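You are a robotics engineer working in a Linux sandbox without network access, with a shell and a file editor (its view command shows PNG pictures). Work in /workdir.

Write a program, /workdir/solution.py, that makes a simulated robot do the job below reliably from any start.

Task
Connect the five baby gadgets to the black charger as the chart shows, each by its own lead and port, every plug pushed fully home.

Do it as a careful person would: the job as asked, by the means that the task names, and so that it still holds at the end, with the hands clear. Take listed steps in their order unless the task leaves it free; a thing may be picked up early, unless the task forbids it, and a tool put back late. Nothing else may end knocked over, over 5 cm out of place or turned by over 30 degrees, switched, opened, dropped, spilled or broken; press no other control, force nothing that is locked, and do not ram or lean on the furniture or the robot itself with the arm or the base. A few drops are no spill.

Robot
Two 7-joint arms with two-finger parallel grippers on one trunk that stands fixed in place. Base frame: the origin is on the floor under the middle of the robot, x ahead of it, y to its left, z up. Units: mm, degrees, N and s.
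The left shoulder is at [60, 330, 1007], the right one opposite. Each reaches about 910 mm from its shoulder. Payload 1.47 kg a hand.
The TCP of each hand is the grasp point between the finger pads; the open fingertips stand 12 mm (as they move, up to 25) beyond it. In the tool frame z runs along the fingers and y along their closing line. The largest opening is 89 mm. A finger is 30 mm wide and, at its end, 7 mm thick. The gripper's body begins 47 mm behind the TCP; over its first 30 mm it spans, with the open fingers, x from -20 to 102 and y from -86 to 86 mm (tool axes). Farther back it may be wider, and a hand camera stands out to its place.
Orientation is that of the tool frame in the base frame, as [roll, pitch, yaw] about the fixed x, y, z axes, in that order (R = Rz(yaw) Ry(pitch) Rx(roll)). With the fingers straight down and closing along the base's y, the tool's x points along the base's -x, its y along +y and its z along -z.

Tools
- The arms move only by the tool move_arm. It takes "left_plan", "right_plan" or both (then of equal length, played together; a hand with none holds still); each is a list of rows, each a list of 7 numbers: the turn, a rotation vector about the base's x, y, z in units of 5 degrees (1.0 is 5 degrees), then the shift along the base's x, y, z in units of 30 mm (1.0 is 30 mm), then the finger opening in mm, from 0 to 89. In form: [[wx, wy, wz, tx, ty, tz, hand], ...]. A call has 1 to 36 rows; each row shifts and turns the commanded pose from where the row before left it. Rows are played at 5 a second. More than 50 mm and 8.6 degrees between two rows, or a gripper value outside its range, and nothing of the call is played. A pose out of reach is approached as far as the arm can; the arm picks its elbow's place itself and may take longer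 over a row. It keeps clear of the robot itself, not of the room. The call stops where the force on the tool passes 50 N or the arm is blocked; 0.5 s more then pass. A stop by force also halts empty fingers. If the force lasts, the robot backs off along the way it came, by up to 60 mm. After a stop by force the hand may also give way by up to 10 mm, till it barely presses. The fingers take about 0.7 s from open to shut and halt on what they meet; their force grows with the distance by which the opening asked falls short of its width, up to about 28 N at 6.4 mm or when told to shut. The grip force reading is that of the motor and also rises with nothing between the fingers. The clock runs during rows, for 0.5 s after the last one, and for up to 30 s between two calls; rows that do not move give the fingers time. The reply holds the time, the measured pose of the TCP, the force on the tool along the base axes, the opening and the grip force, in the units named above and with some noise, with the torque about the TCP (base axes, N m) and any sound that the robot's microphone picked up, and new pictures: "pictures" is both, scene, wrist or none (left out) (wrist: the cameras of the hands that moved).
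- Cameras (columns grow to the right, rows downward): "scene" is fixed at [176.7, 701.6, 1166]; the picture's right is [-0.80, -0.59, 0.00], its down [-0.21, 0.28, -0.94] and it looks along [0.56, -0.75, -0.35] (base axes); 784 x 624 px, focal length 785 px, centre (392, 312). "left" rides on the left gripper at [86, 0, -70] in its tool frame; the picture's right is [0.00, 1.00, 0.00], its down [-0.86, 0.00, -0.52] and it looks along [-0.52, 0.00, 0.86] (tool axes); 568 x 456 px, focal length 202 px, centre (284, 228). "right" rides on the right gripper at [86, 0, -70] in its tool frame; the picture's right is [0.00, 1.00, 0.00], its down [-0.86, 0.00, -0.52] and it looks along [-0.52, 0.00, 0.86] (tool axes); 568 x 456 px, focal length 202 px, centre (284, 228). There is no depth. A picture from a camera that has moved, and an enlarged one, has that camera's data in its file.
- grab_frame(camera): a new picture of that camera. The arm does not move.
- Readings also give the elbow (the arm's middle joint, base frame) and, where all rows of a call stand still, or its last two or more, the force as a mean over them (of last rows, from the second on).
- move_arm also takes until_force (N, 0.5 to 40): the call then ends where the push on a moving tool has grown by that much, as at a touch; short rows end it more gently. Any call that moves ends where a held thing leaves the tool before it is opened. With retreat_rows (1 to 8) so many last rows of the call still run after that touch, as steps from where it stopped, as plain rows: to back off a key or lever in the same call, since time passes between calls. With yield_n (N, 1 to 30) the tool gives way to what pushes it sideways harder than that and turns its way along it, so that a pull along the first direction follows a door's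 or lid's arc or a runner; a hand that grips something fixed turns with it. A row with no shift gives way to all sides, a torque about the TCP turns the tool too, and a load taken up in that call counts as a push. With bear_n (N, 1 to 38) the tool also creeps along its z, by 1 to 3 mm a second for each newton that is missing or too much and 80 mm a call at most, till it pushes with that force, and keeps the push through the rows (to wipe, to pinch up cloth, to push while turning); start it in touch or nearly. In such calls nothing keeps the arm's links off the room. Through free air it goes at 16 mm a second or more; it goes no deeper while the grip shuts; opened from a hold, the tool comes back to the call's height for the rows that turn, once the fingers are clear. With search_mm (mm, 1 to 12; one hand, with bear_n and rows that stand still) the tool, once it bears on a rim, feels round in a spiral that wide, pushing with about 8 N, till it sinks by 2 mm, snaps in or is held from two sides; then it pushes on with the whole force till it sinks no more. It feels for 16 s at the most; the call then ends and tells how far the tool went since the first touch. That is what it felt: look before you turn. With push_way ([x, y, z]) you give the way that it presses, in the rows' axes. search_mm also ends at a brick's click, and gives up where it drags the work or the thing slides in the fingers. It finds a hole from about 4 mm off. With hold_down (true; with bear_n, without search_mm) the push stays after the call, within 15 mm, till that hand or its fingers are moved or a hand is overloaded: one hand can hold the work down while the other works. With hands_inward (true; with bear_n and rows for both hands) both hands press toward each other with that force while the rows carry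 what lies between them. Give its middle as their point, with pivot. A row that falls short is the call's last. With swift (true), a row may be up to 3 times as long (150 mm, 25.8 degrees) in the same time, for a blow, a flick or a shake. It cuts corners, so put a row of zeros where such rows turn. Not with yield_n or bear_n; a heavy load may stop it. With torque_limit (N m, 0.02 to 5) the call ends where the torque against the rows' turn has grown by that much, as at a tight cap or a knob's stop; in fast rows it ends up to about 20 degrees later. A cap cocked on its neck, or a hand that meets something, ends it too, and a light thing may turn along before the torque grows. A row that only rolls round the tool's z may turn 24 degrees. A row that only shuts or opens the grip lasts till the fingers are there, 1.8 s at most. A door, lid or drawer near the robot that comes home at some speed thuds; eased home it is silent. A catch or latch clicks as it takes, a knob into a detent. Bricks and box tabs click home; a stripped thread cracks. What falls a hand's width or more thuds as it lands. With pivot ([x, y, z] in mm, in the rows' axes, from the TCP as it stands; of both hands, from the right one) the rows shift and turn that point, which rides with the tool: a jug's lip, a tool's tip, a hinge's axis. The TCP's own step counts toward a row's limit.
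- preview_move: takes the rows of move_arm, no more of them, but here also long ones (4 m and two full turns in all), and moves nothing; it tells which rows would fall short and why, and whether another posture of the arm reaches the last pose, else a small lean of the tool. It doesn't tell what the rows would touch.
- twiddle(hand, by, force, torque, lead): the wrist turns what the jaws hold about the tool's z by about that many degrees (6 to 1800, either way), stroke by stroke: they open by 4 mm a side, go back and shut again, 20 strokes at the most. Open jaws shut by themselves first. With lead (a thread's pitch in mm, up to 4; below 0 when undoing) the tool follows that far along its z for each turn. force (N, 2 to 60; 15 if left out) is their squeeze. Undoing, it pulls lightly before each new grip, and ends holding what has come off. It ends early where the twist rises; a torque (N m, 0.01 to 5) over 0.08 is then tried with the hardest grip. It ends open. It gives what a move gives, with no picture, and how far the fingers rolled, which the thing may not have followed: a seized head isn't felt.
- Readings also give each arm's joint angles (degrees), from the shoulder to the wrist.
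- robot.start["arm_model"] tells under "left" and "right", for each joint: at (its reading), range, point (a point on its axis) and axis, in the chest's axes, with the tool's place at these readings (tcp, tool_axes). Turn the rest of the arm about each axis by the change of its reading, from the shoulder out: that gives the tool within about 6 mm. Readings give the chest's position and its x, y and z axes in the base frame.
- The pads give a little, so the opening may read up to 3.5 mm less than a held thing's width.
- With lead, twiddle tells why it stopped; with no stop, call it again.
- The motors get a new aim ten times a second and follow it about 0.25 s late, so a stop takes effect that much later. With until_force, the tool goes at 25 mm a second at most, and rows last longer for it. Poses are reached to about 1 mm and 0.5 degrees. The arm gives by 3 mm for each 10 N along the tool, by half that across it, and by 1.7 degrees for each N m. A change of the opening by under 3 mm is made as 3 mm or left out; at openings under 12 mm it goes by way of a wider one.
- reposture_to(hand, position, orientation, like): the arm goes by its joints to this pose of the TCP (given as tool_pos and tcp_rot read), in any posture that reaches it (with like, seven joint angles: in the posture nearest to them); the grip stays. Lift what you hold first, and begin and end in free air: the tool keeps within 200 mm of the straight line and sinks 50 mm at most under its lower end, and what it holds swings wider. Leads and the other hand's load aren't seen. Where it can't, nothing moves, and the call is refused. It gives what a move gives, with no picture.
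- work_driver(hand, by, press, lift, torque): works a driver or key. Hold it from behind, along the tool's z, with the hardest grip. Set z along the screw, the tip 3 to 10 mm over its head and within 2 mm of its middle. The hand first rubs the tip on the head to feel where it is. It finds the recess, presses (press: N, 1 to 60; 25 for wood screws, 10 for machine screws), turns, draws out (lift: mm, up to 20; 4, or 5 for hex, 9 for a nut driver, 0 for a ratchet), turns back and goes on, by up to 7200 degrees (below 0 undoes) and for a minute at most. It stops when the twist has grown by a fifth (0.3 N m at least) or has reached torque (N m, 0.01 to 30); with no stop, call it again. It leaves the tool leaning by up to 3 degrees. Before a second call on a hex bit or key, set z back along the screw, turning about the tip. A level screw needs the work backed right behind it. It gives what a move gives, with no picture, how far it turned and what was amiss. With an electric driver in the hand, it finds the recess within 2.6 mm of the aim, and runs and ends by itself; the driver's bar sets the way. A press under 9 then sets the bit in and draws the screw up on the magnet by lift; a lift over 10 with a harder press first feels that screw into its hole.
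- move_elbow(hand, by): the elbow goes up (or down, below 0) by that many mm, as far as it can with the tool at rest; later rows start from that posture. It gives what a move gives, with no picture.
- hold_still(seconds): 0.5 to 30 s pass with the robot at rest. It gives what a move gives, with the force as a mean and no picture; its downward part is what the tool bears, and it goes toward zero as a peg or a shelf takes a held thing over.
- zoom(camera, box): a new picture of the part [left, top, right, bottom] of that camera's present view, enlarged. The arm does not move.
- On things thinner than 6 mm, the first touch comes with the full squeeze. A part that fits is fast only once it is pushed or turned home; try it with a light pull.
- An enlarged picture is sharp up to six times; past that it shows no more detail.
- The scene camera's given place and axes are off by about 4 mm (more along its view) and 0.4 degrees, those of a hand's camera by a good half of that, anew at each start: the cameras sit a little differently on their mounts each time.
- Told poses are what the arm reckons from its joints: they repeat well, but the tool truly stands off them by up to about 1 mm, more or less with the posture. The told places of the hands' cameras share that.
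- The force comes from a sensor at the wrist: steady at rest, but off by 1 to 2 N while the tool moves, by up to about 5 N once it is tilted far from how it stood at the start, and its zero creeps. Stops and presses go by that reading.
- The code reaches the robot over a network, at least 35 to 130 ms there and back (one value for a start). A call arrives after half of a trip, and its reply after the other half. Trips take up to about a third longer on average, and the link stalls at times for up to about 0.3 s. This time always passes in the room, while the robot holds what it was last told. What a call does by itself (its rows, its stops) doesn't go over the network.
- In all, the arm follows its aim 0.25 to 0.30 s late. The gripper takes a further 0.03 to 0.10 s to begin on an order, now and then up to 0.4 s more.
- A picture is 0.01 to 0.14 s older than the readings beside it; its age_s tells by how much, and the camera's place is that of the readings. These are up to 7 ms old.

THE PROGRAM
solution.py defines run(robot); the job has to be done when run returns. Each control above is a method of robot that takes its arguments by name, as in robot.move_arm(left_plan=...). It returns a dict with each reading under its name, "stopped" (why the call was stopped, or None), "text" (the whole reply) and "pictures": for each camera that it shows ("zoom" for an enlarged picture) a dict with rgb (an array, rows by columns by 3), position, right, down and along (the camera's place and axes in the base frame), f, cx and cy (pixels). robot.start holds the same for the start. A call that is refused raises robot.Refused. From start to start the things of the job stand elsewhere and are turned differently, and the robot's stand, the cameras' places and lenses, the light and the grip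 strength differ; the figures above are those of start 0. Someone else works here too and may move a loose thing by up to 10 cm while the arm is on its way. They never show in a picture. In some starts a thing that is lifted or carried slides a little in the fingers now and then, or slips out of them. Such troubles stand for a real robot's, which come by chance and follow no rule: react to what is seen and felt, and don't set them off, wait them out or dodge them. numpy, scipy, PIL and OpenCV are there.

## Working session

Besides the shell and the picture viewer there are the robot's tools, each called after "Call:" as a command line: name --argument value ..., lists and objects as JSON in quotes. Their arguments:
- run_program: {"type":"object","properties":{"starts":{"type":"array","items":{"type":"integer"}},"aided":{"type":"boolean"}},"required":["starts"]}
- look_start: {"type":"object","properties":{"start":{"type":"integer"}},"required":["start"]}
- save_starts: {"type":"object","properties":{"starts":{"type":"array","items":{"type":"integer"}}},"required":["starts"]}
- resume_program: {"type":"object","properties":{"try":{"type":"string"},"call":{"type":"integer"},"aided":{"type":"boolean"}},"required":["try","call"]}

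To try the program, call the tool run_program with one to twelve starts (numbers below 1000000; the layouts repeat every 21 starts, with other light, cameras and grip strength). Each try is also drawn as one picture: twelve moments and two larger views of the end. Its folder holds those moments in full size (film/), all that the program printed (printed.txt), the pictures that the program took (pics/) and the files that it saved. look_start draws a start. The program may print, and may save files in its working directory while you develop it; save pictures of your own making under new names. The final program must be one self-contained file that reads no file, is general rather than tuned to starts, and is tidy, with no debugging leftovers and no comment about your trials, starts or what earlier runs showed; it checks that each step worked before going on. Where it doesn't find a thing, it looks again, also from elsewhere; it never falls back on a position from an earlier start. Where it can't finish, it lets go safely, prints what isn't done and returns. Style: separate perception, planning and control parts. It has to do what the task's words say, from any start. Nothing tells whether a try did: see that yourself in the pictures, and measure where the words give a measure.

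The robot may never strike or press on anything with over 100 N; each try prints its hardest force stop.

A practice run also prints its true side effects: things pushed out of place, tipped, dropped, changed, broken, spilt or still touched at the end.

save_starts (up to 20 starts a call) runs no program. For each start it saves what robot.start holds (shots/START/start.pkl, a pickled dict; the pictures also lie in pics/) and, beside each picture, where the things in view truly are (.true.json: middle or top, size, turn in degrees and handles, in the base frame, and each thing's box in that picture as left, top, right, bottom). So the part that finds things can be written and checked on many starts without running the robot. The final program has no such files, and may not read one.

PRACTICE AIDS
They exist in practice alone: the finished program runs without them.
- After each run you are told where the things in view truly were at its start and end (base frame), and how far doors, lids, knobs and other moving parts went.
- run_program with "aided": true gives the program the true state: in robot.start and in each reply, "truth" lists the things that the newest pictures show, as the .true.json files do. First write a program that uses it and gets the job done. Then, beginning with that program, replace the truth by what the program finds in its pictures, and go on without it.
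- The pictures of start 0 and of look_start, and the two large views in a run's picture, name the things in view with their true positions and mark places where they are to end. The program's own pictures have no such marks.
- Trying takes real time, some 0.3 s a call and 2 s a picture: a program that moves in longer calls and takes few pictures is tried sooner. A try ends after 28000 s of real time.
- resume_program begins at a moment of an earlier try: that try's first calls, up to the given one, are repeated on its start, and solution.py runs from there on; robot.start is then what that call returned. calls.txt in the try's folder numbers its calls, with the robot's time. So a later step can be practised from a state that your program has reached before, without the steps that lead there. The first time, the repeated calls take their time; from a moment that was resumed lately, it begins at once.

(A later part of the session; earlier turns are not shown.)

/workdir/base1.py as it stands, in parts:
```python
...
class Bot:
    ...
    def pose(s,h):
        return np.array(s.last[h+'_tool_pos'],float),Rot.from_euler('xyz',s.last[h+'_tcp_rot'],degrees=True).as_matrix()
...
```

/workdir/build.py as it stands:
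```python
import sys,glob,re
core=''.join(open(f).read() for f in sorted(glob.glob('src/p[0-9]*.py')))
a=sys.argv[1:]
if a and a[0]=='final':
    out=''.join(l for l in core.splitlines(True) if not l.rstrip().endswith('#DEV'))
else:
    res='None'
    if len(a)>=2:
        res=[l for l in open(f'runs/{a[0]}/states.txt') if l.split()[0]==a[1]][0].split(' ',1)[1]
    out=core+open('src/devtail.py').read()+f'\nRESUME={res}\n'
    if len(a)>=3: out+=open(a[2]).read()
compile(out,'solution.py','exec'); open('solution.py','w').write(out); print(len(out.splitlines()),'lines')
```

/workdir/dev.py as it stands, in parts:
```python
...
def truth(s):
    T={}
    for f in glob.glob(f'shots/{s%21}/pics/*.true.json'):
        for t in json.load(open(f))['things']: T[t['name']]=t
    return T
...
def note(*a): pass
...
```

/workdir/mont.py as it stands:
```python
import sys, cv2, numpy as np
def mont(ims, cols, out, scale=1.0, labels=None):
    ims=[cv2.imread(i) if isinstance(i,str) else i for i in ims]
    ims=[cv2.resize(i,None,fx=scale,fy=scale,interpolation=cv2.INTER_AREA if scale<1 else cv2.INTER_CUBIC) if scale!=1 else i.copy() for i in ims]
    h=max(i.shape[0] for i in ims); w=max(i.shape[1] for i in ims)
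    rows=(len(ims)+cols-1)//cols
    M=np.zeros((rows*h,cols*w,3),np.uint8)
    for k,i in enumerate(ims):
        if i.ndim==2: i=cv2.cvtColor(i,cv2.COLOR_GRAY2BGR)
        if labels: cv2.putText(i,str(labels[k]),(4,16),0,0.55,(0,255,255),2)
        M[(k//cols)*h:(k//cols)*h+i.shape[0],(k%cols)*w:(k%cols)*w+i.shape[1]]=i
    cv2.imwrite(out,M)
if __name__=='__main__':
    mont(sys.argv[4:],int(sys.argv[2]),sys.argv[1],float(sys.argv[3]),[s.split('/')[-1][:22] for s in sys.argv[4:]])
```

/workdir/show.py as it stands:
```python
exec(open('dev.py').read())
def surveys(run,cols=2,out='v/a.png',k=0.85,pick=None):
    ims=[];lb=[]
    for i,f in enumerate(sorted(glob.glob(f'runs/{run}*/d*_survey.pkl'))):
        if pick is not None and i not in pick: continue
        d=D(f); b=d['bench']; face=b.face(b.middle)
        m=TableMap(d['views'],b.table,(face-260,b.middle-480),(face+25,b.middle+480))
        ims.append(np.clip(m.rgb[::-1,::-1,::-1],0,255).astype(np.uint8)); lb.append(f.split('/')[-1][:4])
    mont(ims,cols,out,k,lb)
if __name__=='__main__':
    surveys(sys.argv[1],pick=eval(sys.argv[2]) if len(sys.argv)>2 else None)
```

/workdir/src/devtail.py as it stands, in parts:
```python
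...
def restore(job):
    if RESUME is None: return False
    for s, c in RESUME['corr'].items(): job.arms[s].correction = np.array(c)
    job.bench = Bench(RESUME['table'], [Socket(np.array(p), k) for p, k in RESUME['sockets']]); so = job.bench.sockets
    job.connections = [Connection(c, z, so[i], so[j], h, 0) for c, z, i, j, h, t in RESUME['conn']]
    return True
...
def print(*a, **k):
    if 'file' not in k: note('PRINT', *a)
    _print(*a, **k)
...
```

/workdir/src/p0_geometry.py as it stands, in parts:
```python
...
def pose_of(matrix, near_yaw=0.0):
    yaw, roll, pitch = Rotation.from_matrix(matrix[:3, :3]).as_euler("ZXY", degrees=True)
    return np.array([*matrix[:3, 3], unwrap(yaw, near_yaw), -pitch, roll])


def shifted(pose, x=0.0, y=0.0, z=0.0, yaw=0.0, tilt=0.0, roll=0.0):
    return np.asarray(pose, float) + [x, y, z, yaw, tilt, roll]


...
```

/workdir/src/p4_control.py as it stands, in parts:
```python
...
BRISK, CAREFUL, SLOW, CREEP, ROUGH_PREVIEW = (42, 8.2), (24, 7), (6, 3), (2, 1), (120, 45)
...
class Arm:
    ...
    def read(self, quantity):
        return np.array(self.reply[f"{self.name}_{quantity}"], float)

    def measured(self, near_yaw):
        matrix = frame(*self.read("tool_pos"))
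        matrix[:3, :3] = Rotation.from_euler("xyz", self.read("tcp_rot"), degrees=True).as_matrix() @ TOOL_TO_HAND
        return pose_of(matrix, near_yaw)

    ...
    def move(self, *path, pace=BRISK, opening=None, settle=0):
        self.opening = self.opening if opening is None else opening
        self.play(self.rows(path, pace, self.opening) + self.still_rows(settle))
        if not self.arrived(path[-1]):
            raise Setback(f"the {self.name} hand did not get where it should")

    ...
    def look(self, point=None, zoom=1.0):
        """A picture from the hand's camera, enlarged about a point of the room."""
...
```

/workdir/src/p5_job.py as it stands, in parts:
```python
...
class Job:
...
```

```bash
cd /workdir && grep -v "dump\|  off" runs/010_start0/log.txt | cut -c1-330 | head -120; cat util.py; ls runs
```

```text
[1 2s]   reposture left [   2.2   23.7   12.6   77.5   -0.1   98.5 -165.6] 1.7
[2 4s]   reposture right [   2.4   23.7   12.5   77.4   -0.1   98.8 -165.3] 4.2
[4 5s] correction left [ 2.1  1.5 -2.8  0.  -0.   0. ]
[5 5s] correction right [ 2.4  0.1 -0.   0.1 -0.  -0.1]
[7 5s] table 740.37
[16 13s] sockets ('r', [734.1, 361.2, 777.8]) ('f', [722.8, 246.6, 777.7]) ('p', [726.7, 159.5, 778.0]) ('p', [726.2, 121.4, 776.6]) ('p', [724.0, 83.2, 776.6]) ('p', [721.5, 45.3, 777.0]) ('p', [719.0, 7.3, 777.4]) ('r', [739.6, -85.6, 776.9]) ('f', [738.6, -194.8, 777.3]) ('f', [721.8, -304.5, 777.2])
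[19 20s]   short left [752.   83.2 789.2   0.   25.    0. ] [700.1  81.7 789.7  -0.3  24.6  -0.2] stopped in row 8 (left hand): the force on the tool changed by as much as was asked; the commanded pose now lies on the row's line, as far along as the tool got [ 0.  -0.1 -0.1] [  -4.6   48.5   33.6   91.5  -61.2   34.4 -117.3]
[19 20s]   seat [724.   83.2 776.6] True [700.1  81.7 789.7  -0.3  24.6  -0.2] [ 0.  -0.1 -0.1] 20.0
[22 27s]   short left [750.8 246.6 789.2   0.   25.    0. ] [715.3 248.1 789.2   0.7  25.1   0. ] stopped in row 12 (left hand): the force on the tool changed by as much as was asked; the commanded pose now lies on the row's line, as far along as the tool got [-3.2  0.8  1.2] [ -21.9   43.6   31.9  100.8  -58.2   24.3 -131. ]
[22 27s]   seat [722.8 246.6 777.7] True [715.3 248.1 789.2   0.7  25.1   0. ] [-3.2  0.8  1.2] 26.7
[25 33s]   short left [762.1 361.2 789.2   0.   25.    0. ] [715.1 360.8 789.8  -0.   24.9  -0.1] stopped in row 9 (left hand): the force on the tool changed by as much as was asked; the commanded pose now lies on the row's line, as far along as the tool got [-1.8  0.   0.4] [ -35.1   43.8   33.9  102.6  -52.7   21.1 -147.3]
[25 33s]   seat [734.1 361.2 777.8] True [715.1 360.8 789.8  -0.   24.9  -0.1] [-1.8  0.   0.4] 32.6
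[29 40s]   short right [767.6 -85.6 789.2   0.   25.    0. ] [715.7 -85.6 789.6   0.2  25.1  -0. ] stopped in row 8 (right hand): the force on the tool changed by as much as was asked; the commanded pose now lies on the row's line, as far along as the tool got [-0.6 -0.3 -0.7] [  -4.1   50.4   33.1   88.1  -60.8   35.1 -119. ]
[29 40s]   seat [739.6 -85.6 776.9] True [715.7 -85.6 789.6   0.2  25.1  -0. ] [-0.6 -0.3 -0.7] 39.8
[32 45s]   short right [ 766.6 -194.8  789.2    0.    25.     0. ] [ 715.7 -194.2  789.3   -0.    24.7   -0.1] stopped in row 8 (right hand): the force on the tool changed by as much as was asked; the commanded pose now lies on the row's line, as far along as the tool got [-0.6 -0.3 -0.1] [ -16.3   45.2   32.4   97.7  -58.9   27
[32 45s]   seat [ 738.6 -194.8  777.3] True [ 715.7 -194.2  789.3   -0.    24.7   -0.1] [-0.6 -0.3 -0.1] 45.4
[35 52s]   short right [ 749.8 -304.5  789.2    0.    25.     0. ] [ 715.5 -305.7  789.8   -0.    25.1    0.2] stopped in row 12 (right hand): the force on the tool changed by as much as was asked; the commanded pose now lies on the row's line, as far along as the tool got [-1.7 -0.6 -0.5] [ -28.9   43.2   32.7  102.5  -55.5   2
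[35 52s]   seat [ 721.8 -304.5  777.2] True [ 715.5 -305.7  789.8   -0.    25.1    0.2] [-1.7 -0.6 -0.5] 51.8
[46 62s] sockets ('r', [740.8, 357.2, 777.2]) ('f', [740.5, 247.9, 777.5]) ('p', [730.9, 157.9, 777.6]) ('p', [730.0, 119.7, 777.1]) ('p', [728.7, 81.7, 777.2]) ('p', [728.0, 43.8, 776.5]) ('p', [726.6, 5.5, 776.6]) ('r', [740.4, -85.4, 777.1]) ('f', [739.8, -194.7, 777.5]) ('f', [739.9, -306.8, 777.3])
[49 66s] likeness [1 0 3 2 4] [0.5 0.9 0.9 0.9 0.9]
[49 66s] == checkpoint
[54 72s] survey ly[681.0, 71.0, -87.0] sy[671.0, 365.0, 91.0] lr[681.0, -18.0, 80.0] sr[632.0, -309.0, -99.0] lg[577.0, 205.0, 98.0] sg[550.0, -216.0, -97.0] lb[646.0, -93.0, -83.0] sb[598.0, 328.0, 102.0] lp[560.0, 146.0, 90.0] sp[566.0, -298.0, -91.0]
[55 72s] pick large yellow plug left 360 Grasp(pose=array([675.4,  79.7, 772.2, -86.6,  10. ,  12. ]), opening=np.float64(31.247470144906558), cost=np.float64(3.0), on_table=True)
[58 84s]   fits 0.85 large 0 [679.8, 69.3, 745.7, 272.3, -0.7, 0.4] 0.55 small 0 [679.4, 70.7, 747.6, 261.5, -0.5, -4.1]
[60 86s]   fits 0.87 large 0 [679.8, 69.1, 745.2, 272.0, -0.6, 0.2] 0.50 small 0 [679.8, 69.8, 745.8, 261.3, -0.5, -3.4]
[63 91s]   short left [676.3  77.8 767.6 271.9   9.4   8.2] [676.4  77.5 769.3 272.2   9.7   8.1] stopped in row 5 (left hand): the force on the tool changed by as much as was asked; the commanded pose now lies on the row's line, as far along as the tool got [-0.3 -0.2  0.6] [ 14.1  45.    8.5  89.3   0.1  34.9 111. ]
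[63 91s]   touch True -1.3 [-0.3 -0.2  0.6] Grasp(pose=array([675.9,  77.8, 770.6, 271.9,   9.4,   8.2]), opening=np.float64(26.835038605760392), cost=np.float64(2.6), on_table=True)
[66 93s]   grip 18.9 18.0 before [  4.3  -0.7 -25.8   1.2 -10.3  -8. ] held [  4.5  -0.5 -25.8   1.  -10.   -5.5] 0.81 92.8
[68 98s]   line up [ 0.1 -0.  -0.1 -0.2  0.1 -0. ] 0.74 socket [-0.   0.4 -0.6] 0.96 18.9 [-0.1 -0.1 -0.1]
[69 100s]   @ before push
[70 106s]   push [ 8.1 -0.2  3.3 -0.3 -9.7  1.4] [-1.4  0.1  0.2] 18.4 ["left joints allow a turn about the tool's z of: [360.0, 0.0]", 'the left tool went since the first touch: [10.7, -0.7, 3.8]', 'stopped in row 10 (left hand): it sank and bears again, or is held from two sides; the commanded pose is now the measured one']
[75 110s] == checkpoint
[80 111s] survey sy[665.0, 367.0, 58.0] lr[681.0, -18.0, 80.0] sr[632.0, -309.0, -99.0] lg[577.0, 206.0, 96.0] sg[550.0, -216.0, -98.0] lb[646.0, -93.0, -84.0] sb[598.0, 328.0, 102.0] lp[560.0, 145.0, 92.0] sp[566.0, -298.0, -91.0]
[82 114s] pick large red plug left 0 Grasp(pose=array([674. , -26. , 771.8,  79.7,  10. , -12. ]), opening=np.float64(27.247470144906558), cost=np.float64(3.6), on_table=True)
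[85 123s]   fits 0.86 large 0 [680.4, -15.3, 745.8, 79.8, -0.1, -1.6] 0.51 small 0 [680.0, -16.3, 747.3, 90.8, -0.6, 2.4]
[87 125s]   fits 0.72 large 0 [680.2, -15.1, 745.3, 80.2, 0.4, -0.3] 0.46 small 0 [679.6, -16.6, 747.0, 90.6, -1.3, 3.0]
[90 130s]   short left [673.4 -23.4 769.4  80.1  10.4 -12.3] [673.3 -22.8 770.8  79.8   9.9 -12.6] stopped in row 5 (left hand): the force on the tool changed by as much as was asked; the commanded pose now lies on the row's line, as far along as the tool got [-0.1  0.5  0.7] [ 56.7  63.2 -38.7  67.3  24.8  51.4 -75.2]
[90 130s]   touch True -1.53 [-0.1  0.5  0.7] Grasp(pose=array([672.8, -23.3, 772.3,  80.1,  10.4, -12.3]), opening=np.float64(31.247470144906558), cost=np.float64(3.0), on_table=True)
[93 132s]   grip 18.9 18.0 before [  4.7   0.5 -28.2  -1.8 -10.2  12. ] held [  5.3   0.8 -27.6  -0.5 -10.4  12.2] 0.53 132.4
[95 137s]   line up [ 0.5 -0.2 -0.5 -1.1 -0.1 -2.5] 0.64 socket [0.  1.2 1.6] 0.94 18.9 [-0.1  0.4 -0.1]
[96 139s]   @ before push
[97 144s]   HEARD ['heard: snap']
[97 144s]   push [16.  -2.4  0.3 -0.2 -7.2  0.2] [-1.3 -0.1 -0.8] 18.9 ["left joints allow a turn about the tool's z of: [20.0, -350.0]", 'the left tool went since the first touch: [16.7, -1.5, 0.9]', 'heard: snap', 'stopped in row 10 (left hand): it sank and bears again, or is held from two sides; the commanded pose is now the 
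[102 148s] == checkpoint
[107 150s] survey sy[664.0, 367.0, 61.0] sr[602.0, -176.0, -88.0] lg[577.0, 206.0, 97.0] sg[550.0, -216.0, -97.0] lb[646.0, -93.0, -83.0] sb[598.0, 328.0, 101.0] lp[560.0, 146.0, 91.0] sp[566.0, -298.0, -91.0]
[108 150s] pick small yellow plug left 0 Grasp(pose=array([659.2, 357.1, 768.9,  61.2,  15. ,   0. ]), opening=np.float64(26.0), cost=np.float64(0.0), on_table=True)
[110 155s]   fits 0.87 small 0 [663.5, 368.6, 746.7, 59.8, -0.6, 0.4] 0.66 large 90 [661.5, 364.5, 749.7, 58.2, 0.7, -7.1]
[112 157s]   fits 0.87 small 0 [663.7, 369.1, 745.6, 59.8, -0.4, 0.3] 0.58 small 90 [663.4, 368.9, 745.9, 65.2, -6.4, 3.8]
[115 161s]   touch False -3.0 [-1.   0.   2.9] Grasp(pose=array([658.4, 359.8, 768.9,  59.8,  14.6,   0.3]), opening=np.float64(26.0), cost=np.float64(0.0), on_table=True)
[118 163s]   grip 14.1 14.0 before [  5.2   1.6 -25.    0.3 -14.9   0. ] held [  5.   -0.  -25.    1.1 -14.6   1.5] 0.63 162.8
[120 167s]   line up [ 0.  -0.1 -0.  -0.6  0.2  0.5] 0.69 socket [-0.   0.4 -0.1] 0.89 14.1 [ 0.2  0.3 -0.1]
[121 169s]   @ before push
[122 183s]   push [-5.5 -3.9  7.4 -0.1 -1.2 -2.2] [-9.   1.3 -3.3] 14.1 ["left joints allow a turn about the tool's z of: [30.0, -360.0]", 'the left tool went since the first touch: [0.0, -4.0, 8.0]']
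[125 186s]   short left [704.2 247.1 832.   -0.9  13.2  -4. ] [709.8 245.6 838.4  -1.1  14.4  -4.1] None [0.  0.1 0.1] [  -4.8   34.9   13.7   96.1   -8.5   35.2 -168.9]
[125 186s] PRINT small yellow plug: the left hand did not get where it should
[127 189s] == checkpoint
[132 192s] survey sy[716.0, 240.0, 98.0] sr[602.0, -176.0, -88.0] lg[577.0, 205.0, 98.0] sg[550.0, -216.0, -98.0] lb[646.0, -93.0, -83.0] sb[598.0, 329.0, 101.0] lp[560.0, 146.0, 90.0] sp[566.0, -298.0, -91.0]
[133 192s] pick small red plug right 0 Grasp(pose=array([ 601.3, -165.1,  768.9,  -88.3,   15. ,    0. ]), opening=np.float64(26.0), cost=np.float64(0.0), on_table=True)
[135 197s]   fits 0.86 small 0 [601.3, -178.9, 745.8, -88.4, 0.1, -0.1] 0.56 small 90 [601.0, -176.8, 747.7, -91.9, 0.0, -3.3]
[137 199s]   fits 0.85 small 0 [601.1, -178.8, 745.9, -88.5, -0.4, -0.1] 0.52 small 90 [601.1, -178.1, 746.5, -92.7, -6.1, -2.3]
[140 203s]   touch False -3.0 [-0.5 -0.7  2.6] Grasp(pose=array([ 600.9, -168. ,  768.9,  -88.5,   14.6,   -0.1]), opening=np.float64(26.0), cost=np.float64(0.0), on_table=True)
[143 205s]   grip 14.1 14.0 before [  4.7  -1.4 -25.    0.2 -15.1  -0.1] held [  4.7  -0.2 -24.8  -0.8 -15.    1.2] 0.64 205.1
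[145 210s]   line up [ 0.3 -0.  -0.2  0.5 -0.4  0.5] 0.72 socket [-0.   0.2  0.3] 0.94 14.1 [ 0.4 -0.2 -0.7]
[146 212s]   @ before push
[147 220s]   push [ 0.2 -0.6  4.1 -0.2 -9.1 -1.2] [-1.  -0.1  0. ] 14.1 ["right joints allow a turn about the tool's z of: [340.0, -40.0]", 'the right tool went since the first touch: [6.6, -1.3, 4.4]', 'stopped in row 10 (right hand): it sank and bears again, or is held from two sides; the commanded pose is now the measured one
[152 224s] == checkpoint
[157 226s] survey sy[716.0, 240.0, 100.0] lg[577.0, 205.0, 99.0] sg[550.0, -216.0, -96.0] lb[645.0, -93.0, -83.0] sb[598.0, 329.0, 101.0] lp[560.0, 146.0, 90.0] sp[566.0, -298.0, -91.0]
[158 226s] pick small blue plug left 0 Grasp(pose=array([600.3, 317.8, 768.9, 100.8,  15. ,   0. ]), opening=np.float64(26.0), cost=np.float64(0.0), on_table=True)
[160 231s]   fits 0.86 small 0 [596.4, 330.1, 745.5, 101.1, -0.5, -0.1] 0.56 small 90 [596.8, 327.7, 747.8, 103.8, 0.2, 4.9]
[162 233s]   fits 0.85 small 0 [596.3, 330.2, 745.3, 101.0, -0.3, -0.3] 0.50 large 0 [594.3, 329.8, 745.3, 101.3, -0.4, -0.1]
[165 238s]   short left [598.3 319.5 765.9 101.   14.7  -0.3] [597.8 320.1 767.9 100.9  14.7   0. ] stopped in row 5 (left hand): the force on the tool changed by as much as was asked; the commanded pose now lies on the row's line, as far along as the tool got [-0.3  0.1  0.4] [  6.7  32.   -1.3 107.7 -18.8  46.1 -59.7]
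[165 238s]   touch True -1.04 [-0.3  0.1  0.4] Grasp(pose=array([598.2, 319.5, 768.9, 101. ,  14.7,  -0.3]), opening=np.float64(26.0), cost=np.float64(0.0), on_table=True)
[168 240s]   grip 14.1 14.0 before [  4.5  -0.2 -25.9   0.1 -15.   -0.1] held [  4.3   0.1 -25.8   0.8 -15.1   0.1] 0.59 239.8
[170 245s]   line up [-0.2 -0.2 -0.2 -0.1  1.8  1.5] 0.64 socket [-0.   0.  -0.3] 0.86 14.1 [-0.2  0.3  0. ]
[171 247s]   @ before push
[172 254s]   HEARD ['heard: snap']
[172 254s]   push [ 1.7  0.6  3.3  0.1 -8.6  0.5] [-3.1  0.1 -0.1] 14.1 ["left joints allow a turn about the tool's z of: [10.0, -360.0]", 'the left tool went since the first touch: [9.2, -0.4, 3.7]', 'heard: snap', 'stopped in row 10 (left hand): it sank and bears again, or is held from two sides; the commanded pose is now the 
[177 258s] == checkpoint
[182 260s] survey sy[716.0, 240.0, 97.0] lg[576.0, 205.0, 99.0] sg[550.0, -216.0, -95.0] lb[626.0, 13.0, -75.0] lp[560.0, 145.0, 92.0] sp[566.0, -298.0, -91.0]
[184 262s] pick large blue plug left 360 Grasp(pose=array([622.5,  21.8, 769.6, -74.8,  10. ,   4. ]), opening=np.float64(30.418538842464752), cost=np.float64(1.0), on_table=True)
[187 272s]   fits 0.77 large 0 [625.8, 9.1, 745.4, 281.6, -1.1, 0.6] 0.47 small 90 [625.3, 10.6, 747.5, 266.7, -1.5, -1.1]
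[189 274s]   fits 0.74 large 0 [625.7, 9.1, 745.1, 281.8, -0.3, 1.0] 0.40 small 90 [624.9, 11.5, 747.2, 267.0, -5.4, -3.4]
[192 278s]   short left [623.5  17.8 765.4 281.8   9.7   1. ] [624.4  18.  769.1 282.1   9.9   1. ] stopped in row 5 (left hand): the force on the tool changed by as much as was asked; the commanded pose now lies on the row's line, as far along as the tool got [1.6 1.6 2.9] [ 31.5  43.3  -5.2  90.3  16.3  40.5 118.1]
[192 278s]   touch True 0.7 [1.6 1.6 2.9] Grasp(pose=array([623.4,  17.8, 768.4, 281.8,   9.7,   1. ]), opening=np.float64(30.0), cost=np.float64(0.0), on_table=True)
[195 281s]   grip 17.6 18.0 before [  4.3  -2.7 -28.   -0.4 -10.4  -0.2] held [  4.8  -0.  -26.5  -0.4  -9.7  -0.2] 0.61 280.8
[196 283s]   short left [667.8 119.4 802.4 360.6   9.7   0.2] [624.6  32.3 828.9 293.3   9.4   0.4] stopped in row 5 (left hand): the held thing left the tool; the commanded pose is now the measured one [-0.1  0.3  0.2] [ 34.   36.3  -9.4  92.   15.9  45.7 129.4]
[196 283s] PRINT large blue plug: the left hand did not get where it should
[198 285s] == checkpoint
[203 288s] survey sy[716.0, 241.0, 92.0] lg[577.0, 205.0, 97.0] sg[550.0, -216.0, -96.0] lb[596.0, 18.0, -92.0] lp[560.0, 146.0, 90.0] sp[566.0, -298.0, -91.0]
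[204 288s] pick small green plug right 0 Grasp(pose=array([ 547.5, -205.1,  771.5,  -95.6,   15. ,    8. ]), opening=np.float64(26.835038605760392), cost=np.float64(2.0), on_table=True)
[206 294s]   fits 0.78 small 0 [550.5, -218.8, 744.9, -94.8, -2.1, 5.6] 0.64 small 90 [550.5, -216.8, 746.7, -96.1, -1.3, -2.8]
[208 295s]   fits 0.76 small 0 [550.3, -218.2, 746.0, -95.0, -1.9, 2.5] 0.57 small 90 [550.4, -217.2, 746.2, -98.3, -3.9, -2.3]
[211 300s]   short right [ 548.7 -207.9  767.7  -95.1   13.1    6.5] [ 548.7 -207.4  770.1  -95.1   12.9    6.2] stopped in row 5 (right hand): the force on the tool changed by as much as was asked; the commanded pose now lies on the row's line, as far along as the tool got [ 0.6 -0.1 -0.3] [-12.5  29.   32.5 118.8 -44.3  44.5 -
[211 300s]   touch True -0.62 [ 0.6 -0.1 -0.3] Grasp(pose=array([ 548.4, -207.9,  770.7,  -95.1,   13.1,    6.5]), opening=np.float64(26.418538842464752), cost=np.float64(1.0), on_table=True)
[214 303s]   grip 14.7 14.0 before [  3.8  -0.3 -26.6   1.  -15.1  -4. ] held [  3.8  -0.  -26.6   0.5 -15.2  -5.3] 0.63 302.8
[216 308s]   line up [ 0.1 -0.1 -0.1  0.2 -0.4 -0.6] 0.46 socket [-0.   0.2  0.1] 0.93 14.7 [ 0.4 -0.1 -0.7]
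[217 310s]   @ before push
[218 325s]   push [-4.5 -6.8  7.2  0.3 -1.2 -3.9] [-7.9  0.9 -3.9] 14.4 ["right joints allow a turn about the tool's z of: [360.0, -40.0]", 'the right tool went since the first touch: [0.2, -8.0, 7.4]']
[221 328s]   short right [ 704.2 -204.9  833.5    1.4   14.3    2. ] [ 709.  -207.6  838.3    1.5   15.3    2.1] None [ 0.5 -0.2 -0.9] [ -26.6   46.3   47.6   92.5  -47.3   45.  -142.8]
[221 328s] PRINT small green plug: the right hand did not get where it should
[223 331s] == checkpoint
[228 332s] survey sy[716.0, 241.0, 100.0] lg[579.0, 144.0, 90.0] lb[599.0, 18.0, -87.0] lp[559.0, 138.0, 89.0] sp[567.0, -306.0, -92.0]
[229 332s] pick large green plug left 0 Grasp(pose=array([579.4, 134.4, 772.1,  90.4,  10. ,  -0. ]), opening=np.float64(30.0), cost=np.float64(4.0), on_table=False)
[232 342s]   fits 0.88 large 0 [578.5, 147.0, 745.4, 91.4, -1.6, -0.4] 0.53 small 0 [578.7, 145.9, 746.7, 81.2, -0.8, -4.7]
[234 344s]   fits 0.86 large 0 [578.3, 147.2, 745.1, 91.3, -0.8, 0.1] 0.53 small 0 [580.3, 147.0, 745.3, 91.3, -0.9, -0.3]
[237 348s]   short left [578.6 138.4 772.   91.3   9.2   0.1] [578.6 139.2 778.8  91.3   8.9   0.1] stopped in row 3 (left hand): the force on the tool changed by as much as was asked; the commanded pose now lies on the row's line, as far along as the tool got [-0.6  0.7  1.2] [ 14.8  33.    9.  104.  -17.5  48.4 -54. ]
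[237 348s]   high True 6.82 [-0.6  0.7  1.2] Grasp(pose=array([578.6, 138.4, 772. ,  91.3,   9.2,   0.1]), opening=np.float64(30.0), cost=np.float64(4.0), on_table=False)
[239 350s]   grip 0.0 18.0 before [  3.1   0.4 -34.9   0.   -9.8   0.2] held [  3.1  -1.8 -34.8  -1.4  -9.8  -0.4] 0.58 349.9
[240 352s] PRINT large green plug: the fingers did not close on the plug alone
[242 354s] == checkpoint
[247 357s] survey sy[716.0, 241.0, 101.0] lg[582.0, 144.0, 89.0] lb[599.0, 18.0, -89.0] lp[561.0, 138.0, 88.0] sp[567.0, -305.0, -91.0]
[248 357s] pick small purple plug right 0 Grasp(pose=array([ 567. , -294.3,  768.9,  -90.7,   15. ,    0. ]), opening=np.float64(26.0), cost=np.float64(0.0), on_table=True)
[250 362s]   fits 0.86 small 0 [566.7, -307.3, 744.5, -90.5, -1.4, -0.3] 0.62 large 90 [567.1, -301.6, 749.4, -88.5, -0.3, 5.3]
[252 364s]   fits 0.80 small 0 [566.7, -306.7, 746.0, -90.5, -0.6, -0.1] 0.49 large 0 [564.5, -305.7, 746.9, -90.2, -2.1, -0.3]
[255 369s]   short right [ 566.8 -295.9  765.8  -90.5   14.4   -0.1] [ 566.6 -294.8  768.8  -90.3   14.2   -0.1] stopped in row 5 (right hand): the force on the tool changed by as much as was asked; the commanded pose now lies on the row's line, as far along as the tool got [ 0.2 -0.1  0.2] [-22.1  31.4  32.8 115.2 -42.5  48.6 -
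[255 369s]   touch True -0.04 [ 0.2 -0.1  0.2] Grasp(pose=array([ 566.8, -295.9,  768.8,  -90.5,   14.4,   -0.1]), opening=np.float64(26.0), cost=np.float64(0.0), on_table=True)
[258 371s]   grip 14.1 14.0 before [  5.2   0.1 -24.9  -0.2 -15.    0.3] held [  5.1  -0.2 -25.   -0.6 -15.1   1.5] 0.63 370.8
[260 376s]   line up [ 0.1  0.  -0.1  0.2 -0.3  0.3] 0.68 socket [-0.   0.4  0.1] 0.88 14.1 [ 0.6  0.  -0.8]
[261 378s]   @ before push
[262 392s]   push [-5.6 -4.   7.5  0.5 -0.9 -4.3] [-6.6  1.2 -3.9] 14.1 ["right joints allow a turn about the tool's z of: [360.0, -30.0]", 'the right tool went since the first touch: [-0.7, -4.8, 7.7]']
import pickle,glob,cv2,numpy as np
from mont import mont
from scipy.spatial.transform import Rotation as Rot
def L(f): return pickle.load(open(f,'rb'))
def bgr(p): return np.ascontiguousarray(p['rgb'][:,:,::-1])
def proj(p,X):
    d=np.array(X,float)-p['position']; z=d@p['along']
    return np.stack([p['cx']+p['f']*(d@p['right'])/z,p['cy']+p['f']*(d@p['down'])/z],-1)
def rays(p,uv):
    uv=np.asarray(uv,float)
    return p['along']+((uv[...,0:1]-p['cx'])*p['right']+(uv[...,1:2]-p['cy'])*p['down'])/p['f']
def hit(p,uv,P,n):
    d=rays(p,uv); t=((np.array(P,float)-p['position'])@n)/(d@n)
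    return p['position']+d*t[...,None]
def rect(p,O,a,b,wa,wb,res):
    ua=np.arange(-wa,wa,res)+res/2; ub=np.arange(-wb,wb,res)+res/2
    X=np.array(O,float)+ua[None,:,None]*np.array(a)+ub[:,None,None]*np.array(b)
    uv=(proj(p,X)-0.5).astype(np.float32)
    return cv2.remap(bgr(p),uv[...,0],uv[...,1],cv2.INTER_LINEAR)
def grid(im,wa,wb,res,st):
    ov=im.copy()
    for i in np.arange(-(wa//st)*st,wa,st): cv2.line(ov,(int((i+wa)/res),0),(int((i+wa)/res),9999),(0,0,255) if i==0 else (255,255,255),1)
    for i in np.arange(-(wb//st)*st,wb,st): cv2.line(ov,(0,int((i+wb)/res)),(9999,int((i+wb)/res)),(0,0,255) if i==0 else (255,255,255),1)
    return cv2.addWeighted(im,0.75,ov,0.25,0)
def tri(obs):
    A=np.zeros((3,3));b=np.zeros(3)
    for p,uv in obs:
        d=rays(p,uv); d/=np.linalg.norm(d); M=np.eye(3)-np.outer(d,d); A+=M; b+=M@p['position']
    return np.linalg.solve(A,b)
003_start0
004_start0
005_start0
006_start0
007_start0
008_start0
009_start13
009_start14
009_start18
009_start2
009_start4
009_start5
009_start7
009_start8
010_start0
010_start4
```

View /workdir/start0/pics/000_scene.png

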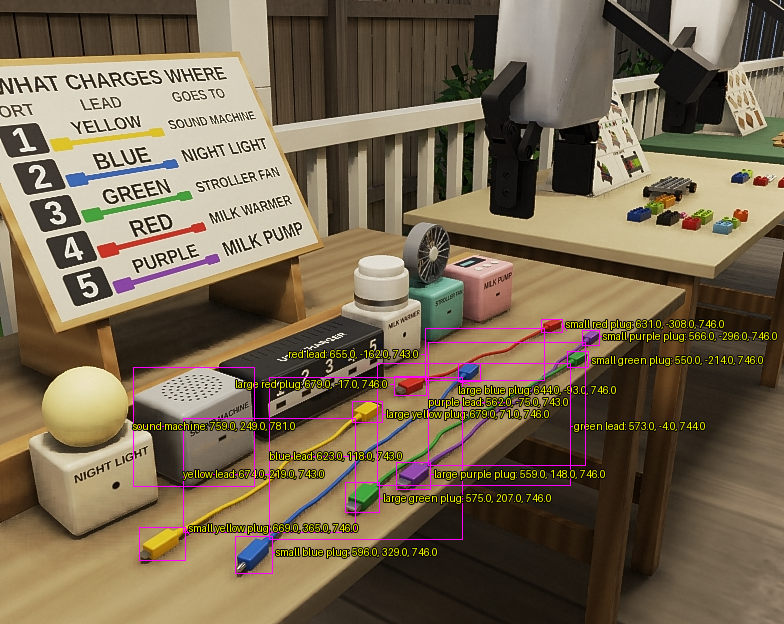

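```bash
cd /workdir && sed -n 118,124p runs/010_start0/calls.txt | cut -c1-200; cat > x1.py <<'EOF'
def _run(robot):
    job = Job(robot); restore(job)
    arm = min(job.arms.values(), key=lambda a: a.read("grip_width"))
    arm.opening = 0.0
    v = arm.look(); arm.pose = pose_of(v.hand, arm.pose[3])
    p0 = arm.pose.copy()
    note("start", p0, arm.read("grip_width"))
    for dy, dz in [(0,0),(0.7,0),(-0.7,0),(1.4,0),(-1.4,0),(2.1,0),(-2.1,0),(0,0.7),(0,-0.7),(0,1.4),(0,-1.4),(0,2.1),(0,-2.1),(0,-2.8),(0,2.8)]:
        a = shifted(p0, y=dy, z=dz)
        arm.move(a, pace=CREEP, settle=3); f0 = arm.read("ft_force")
        out=[]
        for d in (3.5, 5):
            arm.move(shifted(a, x=d), pace=CREEP, settle=3)
            out += [d, (arm.measured(p0[3]) - p0)[:3], arm.read("ft_force") - f0]
        note("probe", dy, dz, *out)
        arm.move(a, pace=CREEP)
    v = arm.look(); note("back", pose_of(v.hand, arm.pose[3]) - arm.pose)
EOF
python build.py 010_start0 102 x1.py
```

```text
118 162.9 s zoom
119 167.1 s move_arm
120 167.2 s zoom
121 169.2 s move_arm
122 183.3 s move_arm
123 183.4 s zoom
124 185.2 s move_arm
1179 lines
```

Call:
resume_program --try "010_start0" --call 121 --aided true

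```text
start 0: the program ran to its end; ended at 262 s after 62 calls; force stops 0; side effects: chg yellow lead b is still touched; picture: runs/011_start0/film.png
truly, at the start (base frame, mm): yellow lead middle [674.0, 219.0, 743.0]; large yellow plug middle [679.0, 71.0, 746.0], turned -178.0 degrees; small yellow plug middle [669.0, 365.0, 746.0], turned 2.0 degrees; blue lead middle [623.0, 118.0, 743.0]; large blue plug middle [644.0, -93.0, 746.0], turned -173.0 degrees; small blue plug middle [596.0, 329.0, 746.0], turned 11.0 degrees; green lead middle [573.0, -4.0, 744.0]; large green plug middle [575.0, 207.0, 746.0], turned 7.0 degrees; small green plug middle [550.0, -214.0, 746.0], turned 174.0 degrees; red lead middle [655.0, -162.0, 743.0]; large red plug middle [679.0, -17.0, 746.0], turned -9.0 degrees; small red plug middle [631.0, -308.0, 746.0], turned 171.0 degrees; purple lead middle [562.0, -75.0, 743.0]; large purple plug middle [559.0, 148.0, 746.0], turned 1.0 degrees; small purple plug middle [566.0, -296.0, 746.0], turned 180.0 degrees; sound machine middle [759.0, 249.0, 781.0], turned -88.0 degrees
truly, at the end (base frame, mm): yellow lead middle [639.0, 201.0, 770.0]; large yellow plug middle [719.0, 154.0, 778.0], turned -83.0 degrees; small yellow plug middle [714.0, 249.0, 780.0], turned -91.0 degrees; blue lead middle [623.0, 118.0, 743.0]; large blue plug middle [644.0, -93.0, 746.0], turned -173.0 degrees; small blue plug middle [596.0, 329.0, 746.0], turned 11.0 degrees; green lead middle [573.0, -4.0, 744.0]; large green plug middle [575.0, 207.0, 746.0], turned 7.0 degrees; small green plug middle [550.0, -214.0, 746.0], turned 174.0 degrees; red lead middle [627.0, -38.0, 755.0]; large red plug middle [724.0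, 42.0, 778.0], turned -89.0 degrees; small red plug middle [601.0, -176.0, 746.0], turned -178.0 degrees; purple lead middle [562.0, -75.0, 743.0]; large purple plug middle [559.0, 148.0, 746.0], turned 1.0 degrees; small purple plug middle [566.0, -296.0, 746.0], turned 180.0 degrees; sound machine middle [774.0, 249.0, 782.0], turned -90.0 degrees
```

```bash
cd /workdir && cat runs/011_start0/log.txt | cut -c1-250
```

```text
[1 0s] start [707.1 248.2 801.3  -1.   14.7  -1.6] 14.1
[4 174s] probe 0 0 3.5 [ 2.2  0.9 -1.5] [-2.5  0.1 -0.7] 5 [ 2.7  0.8 -1.5] [-6.6  0.6  0.6]
[8 180s] probe 0.7 0 3.5 [ 2.6  1.2 -1.1] [-2.3 -0.4  0.6] 5 [ 2.9  1.3 -1.4] [-6.1 -0.2  2.2]
[12 186s] probe -0.7 0 3.5 [ 2.3  0.6 -1.1] [-1.3  0.9  0.1] 5 [ 2.8  0.4 -1.5] [-7.   1.1  2.5]
[16 192s] probe 1.4 0 3.5 [ 3.   1.6 -1.3] [-2.3  0.   0.1] 5 [ 3.2  1.7 -1.3] [-5.6  0.5  1.4]
[20 198s] probe -1.4 0 3.5 [ 2.7 -0.  -1.1] [-1.9  1.   0.3] 5 [ 2.9 -0.3 -1.5] [-3.7  0.9  0.7]
[24 204s] probe 2.1 0 3.5 [ 2.7  2.1 -1.4] [-0.7 -0.7 -0.4] 5 [ 3.   2.2 -1.4] [-4.1  0.1  0.5]
[28 211s] probe -2.1 0 3.5 [ 3.  -0.4 -1.6] [-2.6  0.9  0.5] 5 [ 3.1 -0.4 -1.4] [-5.4  1.6  1.2]
[32 217s] probe 0 0.7 3.5 [ 2.9  0.4 -0.5] [-2.6  0.   0.4] 5 [ 3.4  0.4 -1.4] [-4.   0.5 -0.3]
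[36 223s] probe 0 -0.7 3.5 [ 3.   0.7 -1.5] [-1.2  0.7 -0.1] 5 [ 3.1  0.6 -1.4] [-3.5  0.9  0.8]
[40 229s] probe 0 1.4 3.5 [3.3 0.6 0.3] [-0.3  0.5 -0.7] 5 [3.9 0.8 0.2] [-1.7  0.9 -0.7]
[44 236s] probe 0 -1.4 3.5 [ 3.7  0.7 -0.1] [ 0.9 -0.3  0.8] 5 [3.8 0.7 0. ] [-2.  -0.2  1.6]
[48 242s] probe 0 2.1 3.5 [3.  0.1 1.3] [-2.  -0.5  1. ] 5 [3.8 0.7 0.4] [-3.5 -0.2  0. ]
[52 248s] probe 0 -2.1 3.5 [ 2.9  0.8 -0.1] [0.2 0.1 0.2] 5 [ 3.8  0.8 -0.2] [-1.9  0.5  0.8]
[56 254s] probe 0 -2.8 3.5 [ 2.1  0.5 -0.1] [-6.6  1.1  2.6] 5 [ 3.4  0.6 -0.1] [-5.3  0.3  1.7]
[60 261s] probe 0 2.8 3.5 [2.6 0.7 1.3] [-3.  -0.3 -1.3] 5 [3.4 0.8 0.7] [-3.3 -0.3 -1.6]
[62 262s] back [ 0.3  1.1 -0.5  0.  -0.4  0. ]
```

```bash
cd /workdir && python show.py 010_start0 "range(12)" && grep "  off" runs/010_start0/log.txt | cut -c1-80 | head -20
```

```text
[60 86s]     off [ 2.3  0.3 -0.8 -0.1  0.1  0.2]
[66 93s]     off [ 0.2  0.1 -0.2 -0.  -0.   0.1]
[68 98s]     off [-1.3  0.7  0.4 -0.6  0.   0.1]
[87 125s]     off [2.1 0.2 0.2 0.  0.2 0.2]
[93 132s]     off [ 0.  -0.9  0.2 -0.   0.5  0.3]
[95 137s]     off [-1.2  0.1 -0.1  0.2 -0.3  0. ]
[112 157s]     off [ 0.5 -0.1  0.1  0.2  0.3 -0.3]
[118 163s]     off [ 1.1 -1.2  1.9 -0.3 -0.1  0.1]
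[120 167s]     off [-0.7  1.  -2.3  0.3 -0.1 -0. ]
[137 199s]     off [ 1.  -0.3 -1.   0.2 -0.   0. ]
[143 205s]     off [ 1.4  0.1  2.5 -0.2  0.1  0.1]
[145 210s]     off [-1.7  0.2 -1.8  0.1 -0.  -0.2]
[162 233s]     off [ 0.9 -0.7  0.4  0.3  0.3 -0.1]
[168 240s]     off [ 0.3 -0.7  0.7  0.   0.1 -0.1]
[170 245s]     off [-0.9  0.1 -0.6  0.2  0.   0.1]
[189 274s]     off [ 1.   1.2 -1.2 -0.2 -0.2  0.3]
[195 281s]     off [1.4 0.4 2.3 0.1 0.2 0.1]
[208 295s]     off [ 1.1 -0.2 -0.4  0.2 -0.1  0.1]
[214 303s]     off [-0.2 -0.8  0.2  0.   0.3  0.5]
[216 308s]     off [-0.6  0.3 -0.4 -0.2  0.  -0.3]
```

View /workdir/v/a.png

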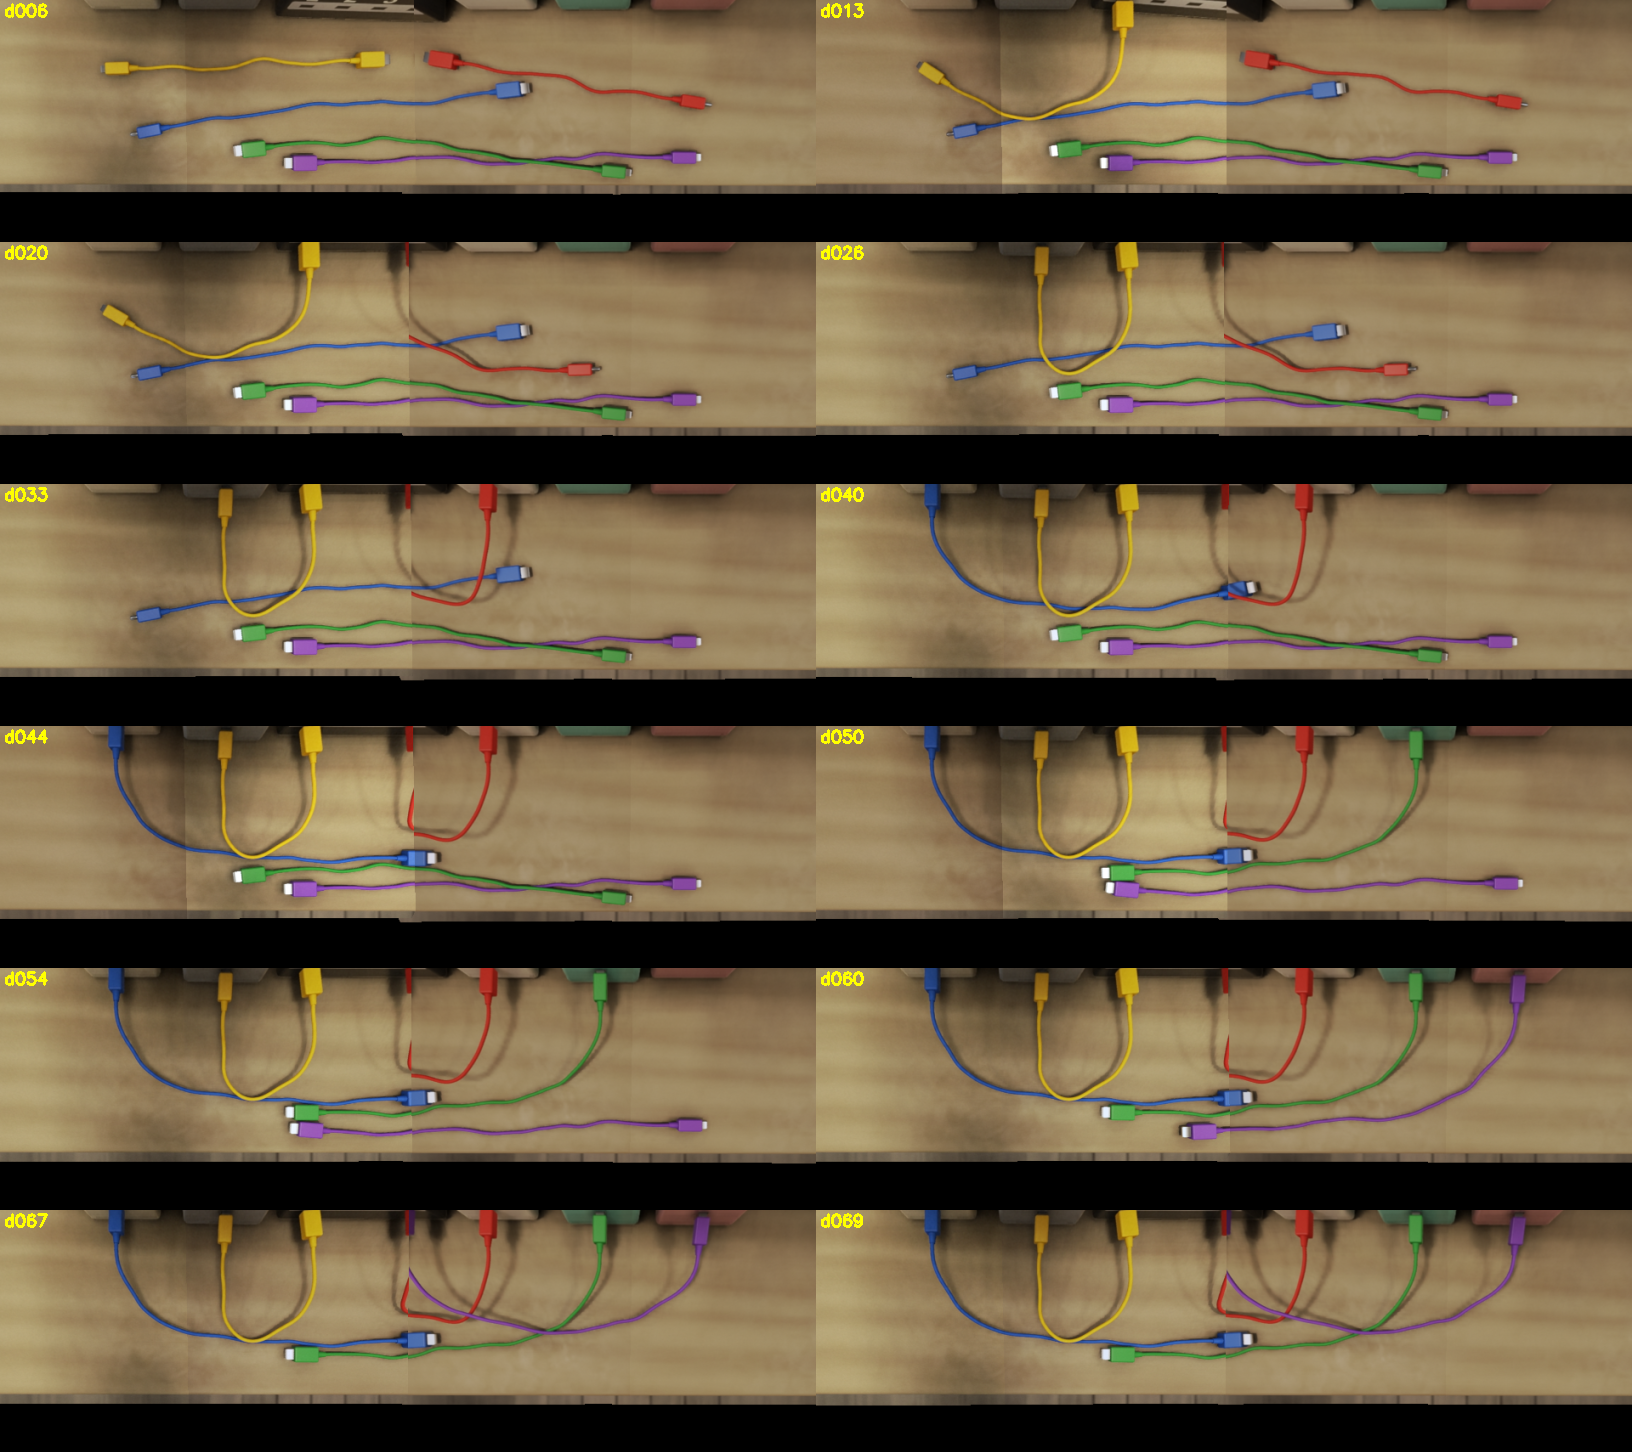

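```bash
cd /workdir && cat > t.py <<'EOF'
exec(open('dev.py').read())
for s in range(21):
    T=truth(s)
    P={k:v for k,v in T.items() if 'plug' in k}
    if s==0: print([ (k,v) for k,v in T.items() if 'plug' not in k and 'lead' not in k]); print(list(P.values())[0])
    row=[]
    for c in ['yellow','red','blue','green','purple']:
        for z in ['large','small']:
            p=P.get(f'{z} {c} plug')
            row.append('%s%s(%4d,%4d)'%(z[0].upper(),c[0],*p['middle'][:2]) if p else '%s%s(   ?,   ?)'%(z[0].upper(),c[0]))
    print(s,' '.join(row))
EOF
python t.py; grep "PRINT\|HEARD\|push\|seat\|sockets" runs/010_start4/log.txt | cut -c1-200
```

```text
[('sound machine', {'name': 'sound machine', 'centre': [759.0, 249.0, 781.0], 'size': [92.0, 76.0, 82.0], 'yaw': -88.0, 'tilt': 0, 'foot_top_z': [740.0, 821.0], 'box': [293, 279, 335, 325]})]
{'name': 'large yellow plug', 'centre': [679.0, 71.0, 746.0], 'size': [18.0, 12.0, 47.0], 'yaw': -178.0, 'tilt': 90, 'foot_top_z': [740.0, 752.0], 'box': [230, 263, 249, 271]}
[16 11s] sockets ('r', [678.1, 310.3, 777.7]) ('f', [687.2, 201.1, 777.1]) ('p', [681.3, 104.2, 776.8]) ('p', [679.2, 66.7, 776.5]) ('p', [676.6, 28.4, 776.5]) ('p', [675.1, -9.5, 776.4]) ('p', [672.5
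[19 19s]   seat [676.6  28.4 776.5] True [662.5  24.6 789.   -0.9  24.5  -0.2] [-0.1  0.1  0.3] 19.1
[22 25s]   seat [687.2 201.1 777.1] True [664.5 200.4 788.6   0.1  25.    0. ] [-1.   0.4  0.3] 24.8
[25 31s]   seat [678.1 310.3 777.7] True [664.9 310.5 789.5  -0.1  24.7   0. ] [-2.2  0.2  0.6] 30.6
[29 38s]   seat [ 673.1 -141.3  778. ] True [ 659.4 -140.8  789.3    0.2   24.7    0.4] [-0.5  0.6 -0.7] 37.9
[32 43s]   seat [ 688.9 -242.9  777.4] True [ 664.9 -242.6  788.3   -0.2   25.5   -0.2] [-1.6 -0.4 -0.9] 43.2
[35 49s]   seat [ 676.3 -352.2  776.5] True [ 665.3 -352.8  789.    -0.2   24.9    0.1] [-2.5 -0.1  0.4] 49.1
[46 58s] sockets ('r', [688.8, 310.1, 777.1]) ('f', [689.1, 200.9, 776.7]) ('p', [688.9, 100.3, 777.3]) ('p', [689.0, 62.4, 776.6]) ('p', [688.7, 24.4, 776.9]) ('p', [688.6, -13.5, 777.5]) ('p', [688.
[70 90s]   @ before push
[71 96s]   HEARD ['heard: snap']
[71 96s]   push [ 3.2  1.9  2.4 -1.  -6.9 -1.3] [-0.8  0.3 -0.5] 18.9 ["right joints allow a turn about the tool's z of: [320.0, -40.0]", 'the right tool went since the first touch: [9.2, 0.2, 2.0]', 
[96 123s]   @ before push
[97 137s]   push [-3.3 -7.3 10.7  0.1 -1.3  0.7] [-7.2  2.1 -5.8] 18.9 ["left joints allow a turn about the tool's z of: [50.0, -350.0]", 'the left tool went since the first touch: [2.3, -6.6, 11.4]']
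[100 141s] PRINT large red plug: the left hand did not get where it should
[121 164s]   @ before push
[122 167s]   HEARD ['heard: snap']
[122 167s]   push [ 1.7 -0.4  0.6 -0.7 -2.9  0.8] [-0.5  0.6 -0.2] 14.1 ["left joints allow a turn about the tool's z of: [50.0, -360.0]", 'the left tool went since the first touch: [5.9, -0.1, 1.2]',
[146 192s]   @ before push
[147 194s]   push [-7.2 -2.6 -1.7  0.1 -2.9 -0. ] [-1.7 -0.9  0.1] 14.1 ["left joints allow a turn about the tool's z of: [30.0, -360.0]", 'the left tool went since the first touch: [5.0, -1.2, -0.8]'
[172 218s]   @ before push
[173 225s]   push [ 5.   0.3  3.2  0.  -9.  -1.5] [-1.6 -0.3 -0.1] 14.1 ["right joints allow a turn about the tool's z of: [360.0, -40.0]", 'the right tool went since the first touch: [7.1, -1.2, 3.9]
[195 249s] PRINT large blue plug: the right hand did not get where it should
[216 273s]   @ before push
[217 289s]   push [-4.7 -2.8  9.1  0.3 -1.  -2.5] [-10.3   2.   -2.8] 14.8 ["right joints allow a turn about the tool's z of: [360.0, -50.0]", 'the right tool went since the first touch: [0.3, -4.1, 9
[220 292s] PRINT small green plug: the right hand did not get where it should
[241 316s]   @ before push
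[242 329s]   push [68.3  0.5  0.4 -0.  -0.  -0. ] [-0.8  0.1 -0.1] 18.5 ["left joints allow a turn about the tool's z of: [40.0, -340.0]", 'stops so far: 1, the hardest at 50 N']
[266 354s]   @ before push
[267 359s]   HEARD ['heard: snap']
[267 359s]   push [ 0.3  0.8  1.7  0.4 -3.2  0. ] [-3.4  0.3  1.5] 14.1 ["right joints allow a turn about the tool's z of: [360.0, -30.0]", 'the right tool went since the first touch: [5.0, -0.3, 1.1]
[292 386s]   @ before push
[293 408s]   push [66.9 -2.4  0.6 -0.3 -0.2  1. ] [-4.5  0.6  0. ] 18.9 ["left joints allow a turn about the tool's z of: [30.0, -320.0]", 'the left tool went since the first touch: [0.0, -1.9, 0.9]',
[318 434s]   @ before push
[319 446s]   push [53.6  0.7 -0.6  0.1 -0.2 -0. ] [-0.2  0.2  0.1] 18.9 ['left hand out of reach, approached as far as the arm can: row 10 (row 10: the arm is stretched; short by 0.0 mm and 0.0 degree
[329 453s] PRINT large blue plug: no room for the hand
[334 455s] PRINT small green plug: no room for the handTraceback (most recent call last):
  File "/workdir/t.py", line 10, in <module>
    row.append('%s%s(%4d,%4d)'%(z[0].upper(),c[0],*p['middle'][:2]) if p else '%s%s(   ?,   ?)'%(z[0].upper(),c[0]))
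                                                   ~^^^^^^^^^^
KeyError: 'middle'
```

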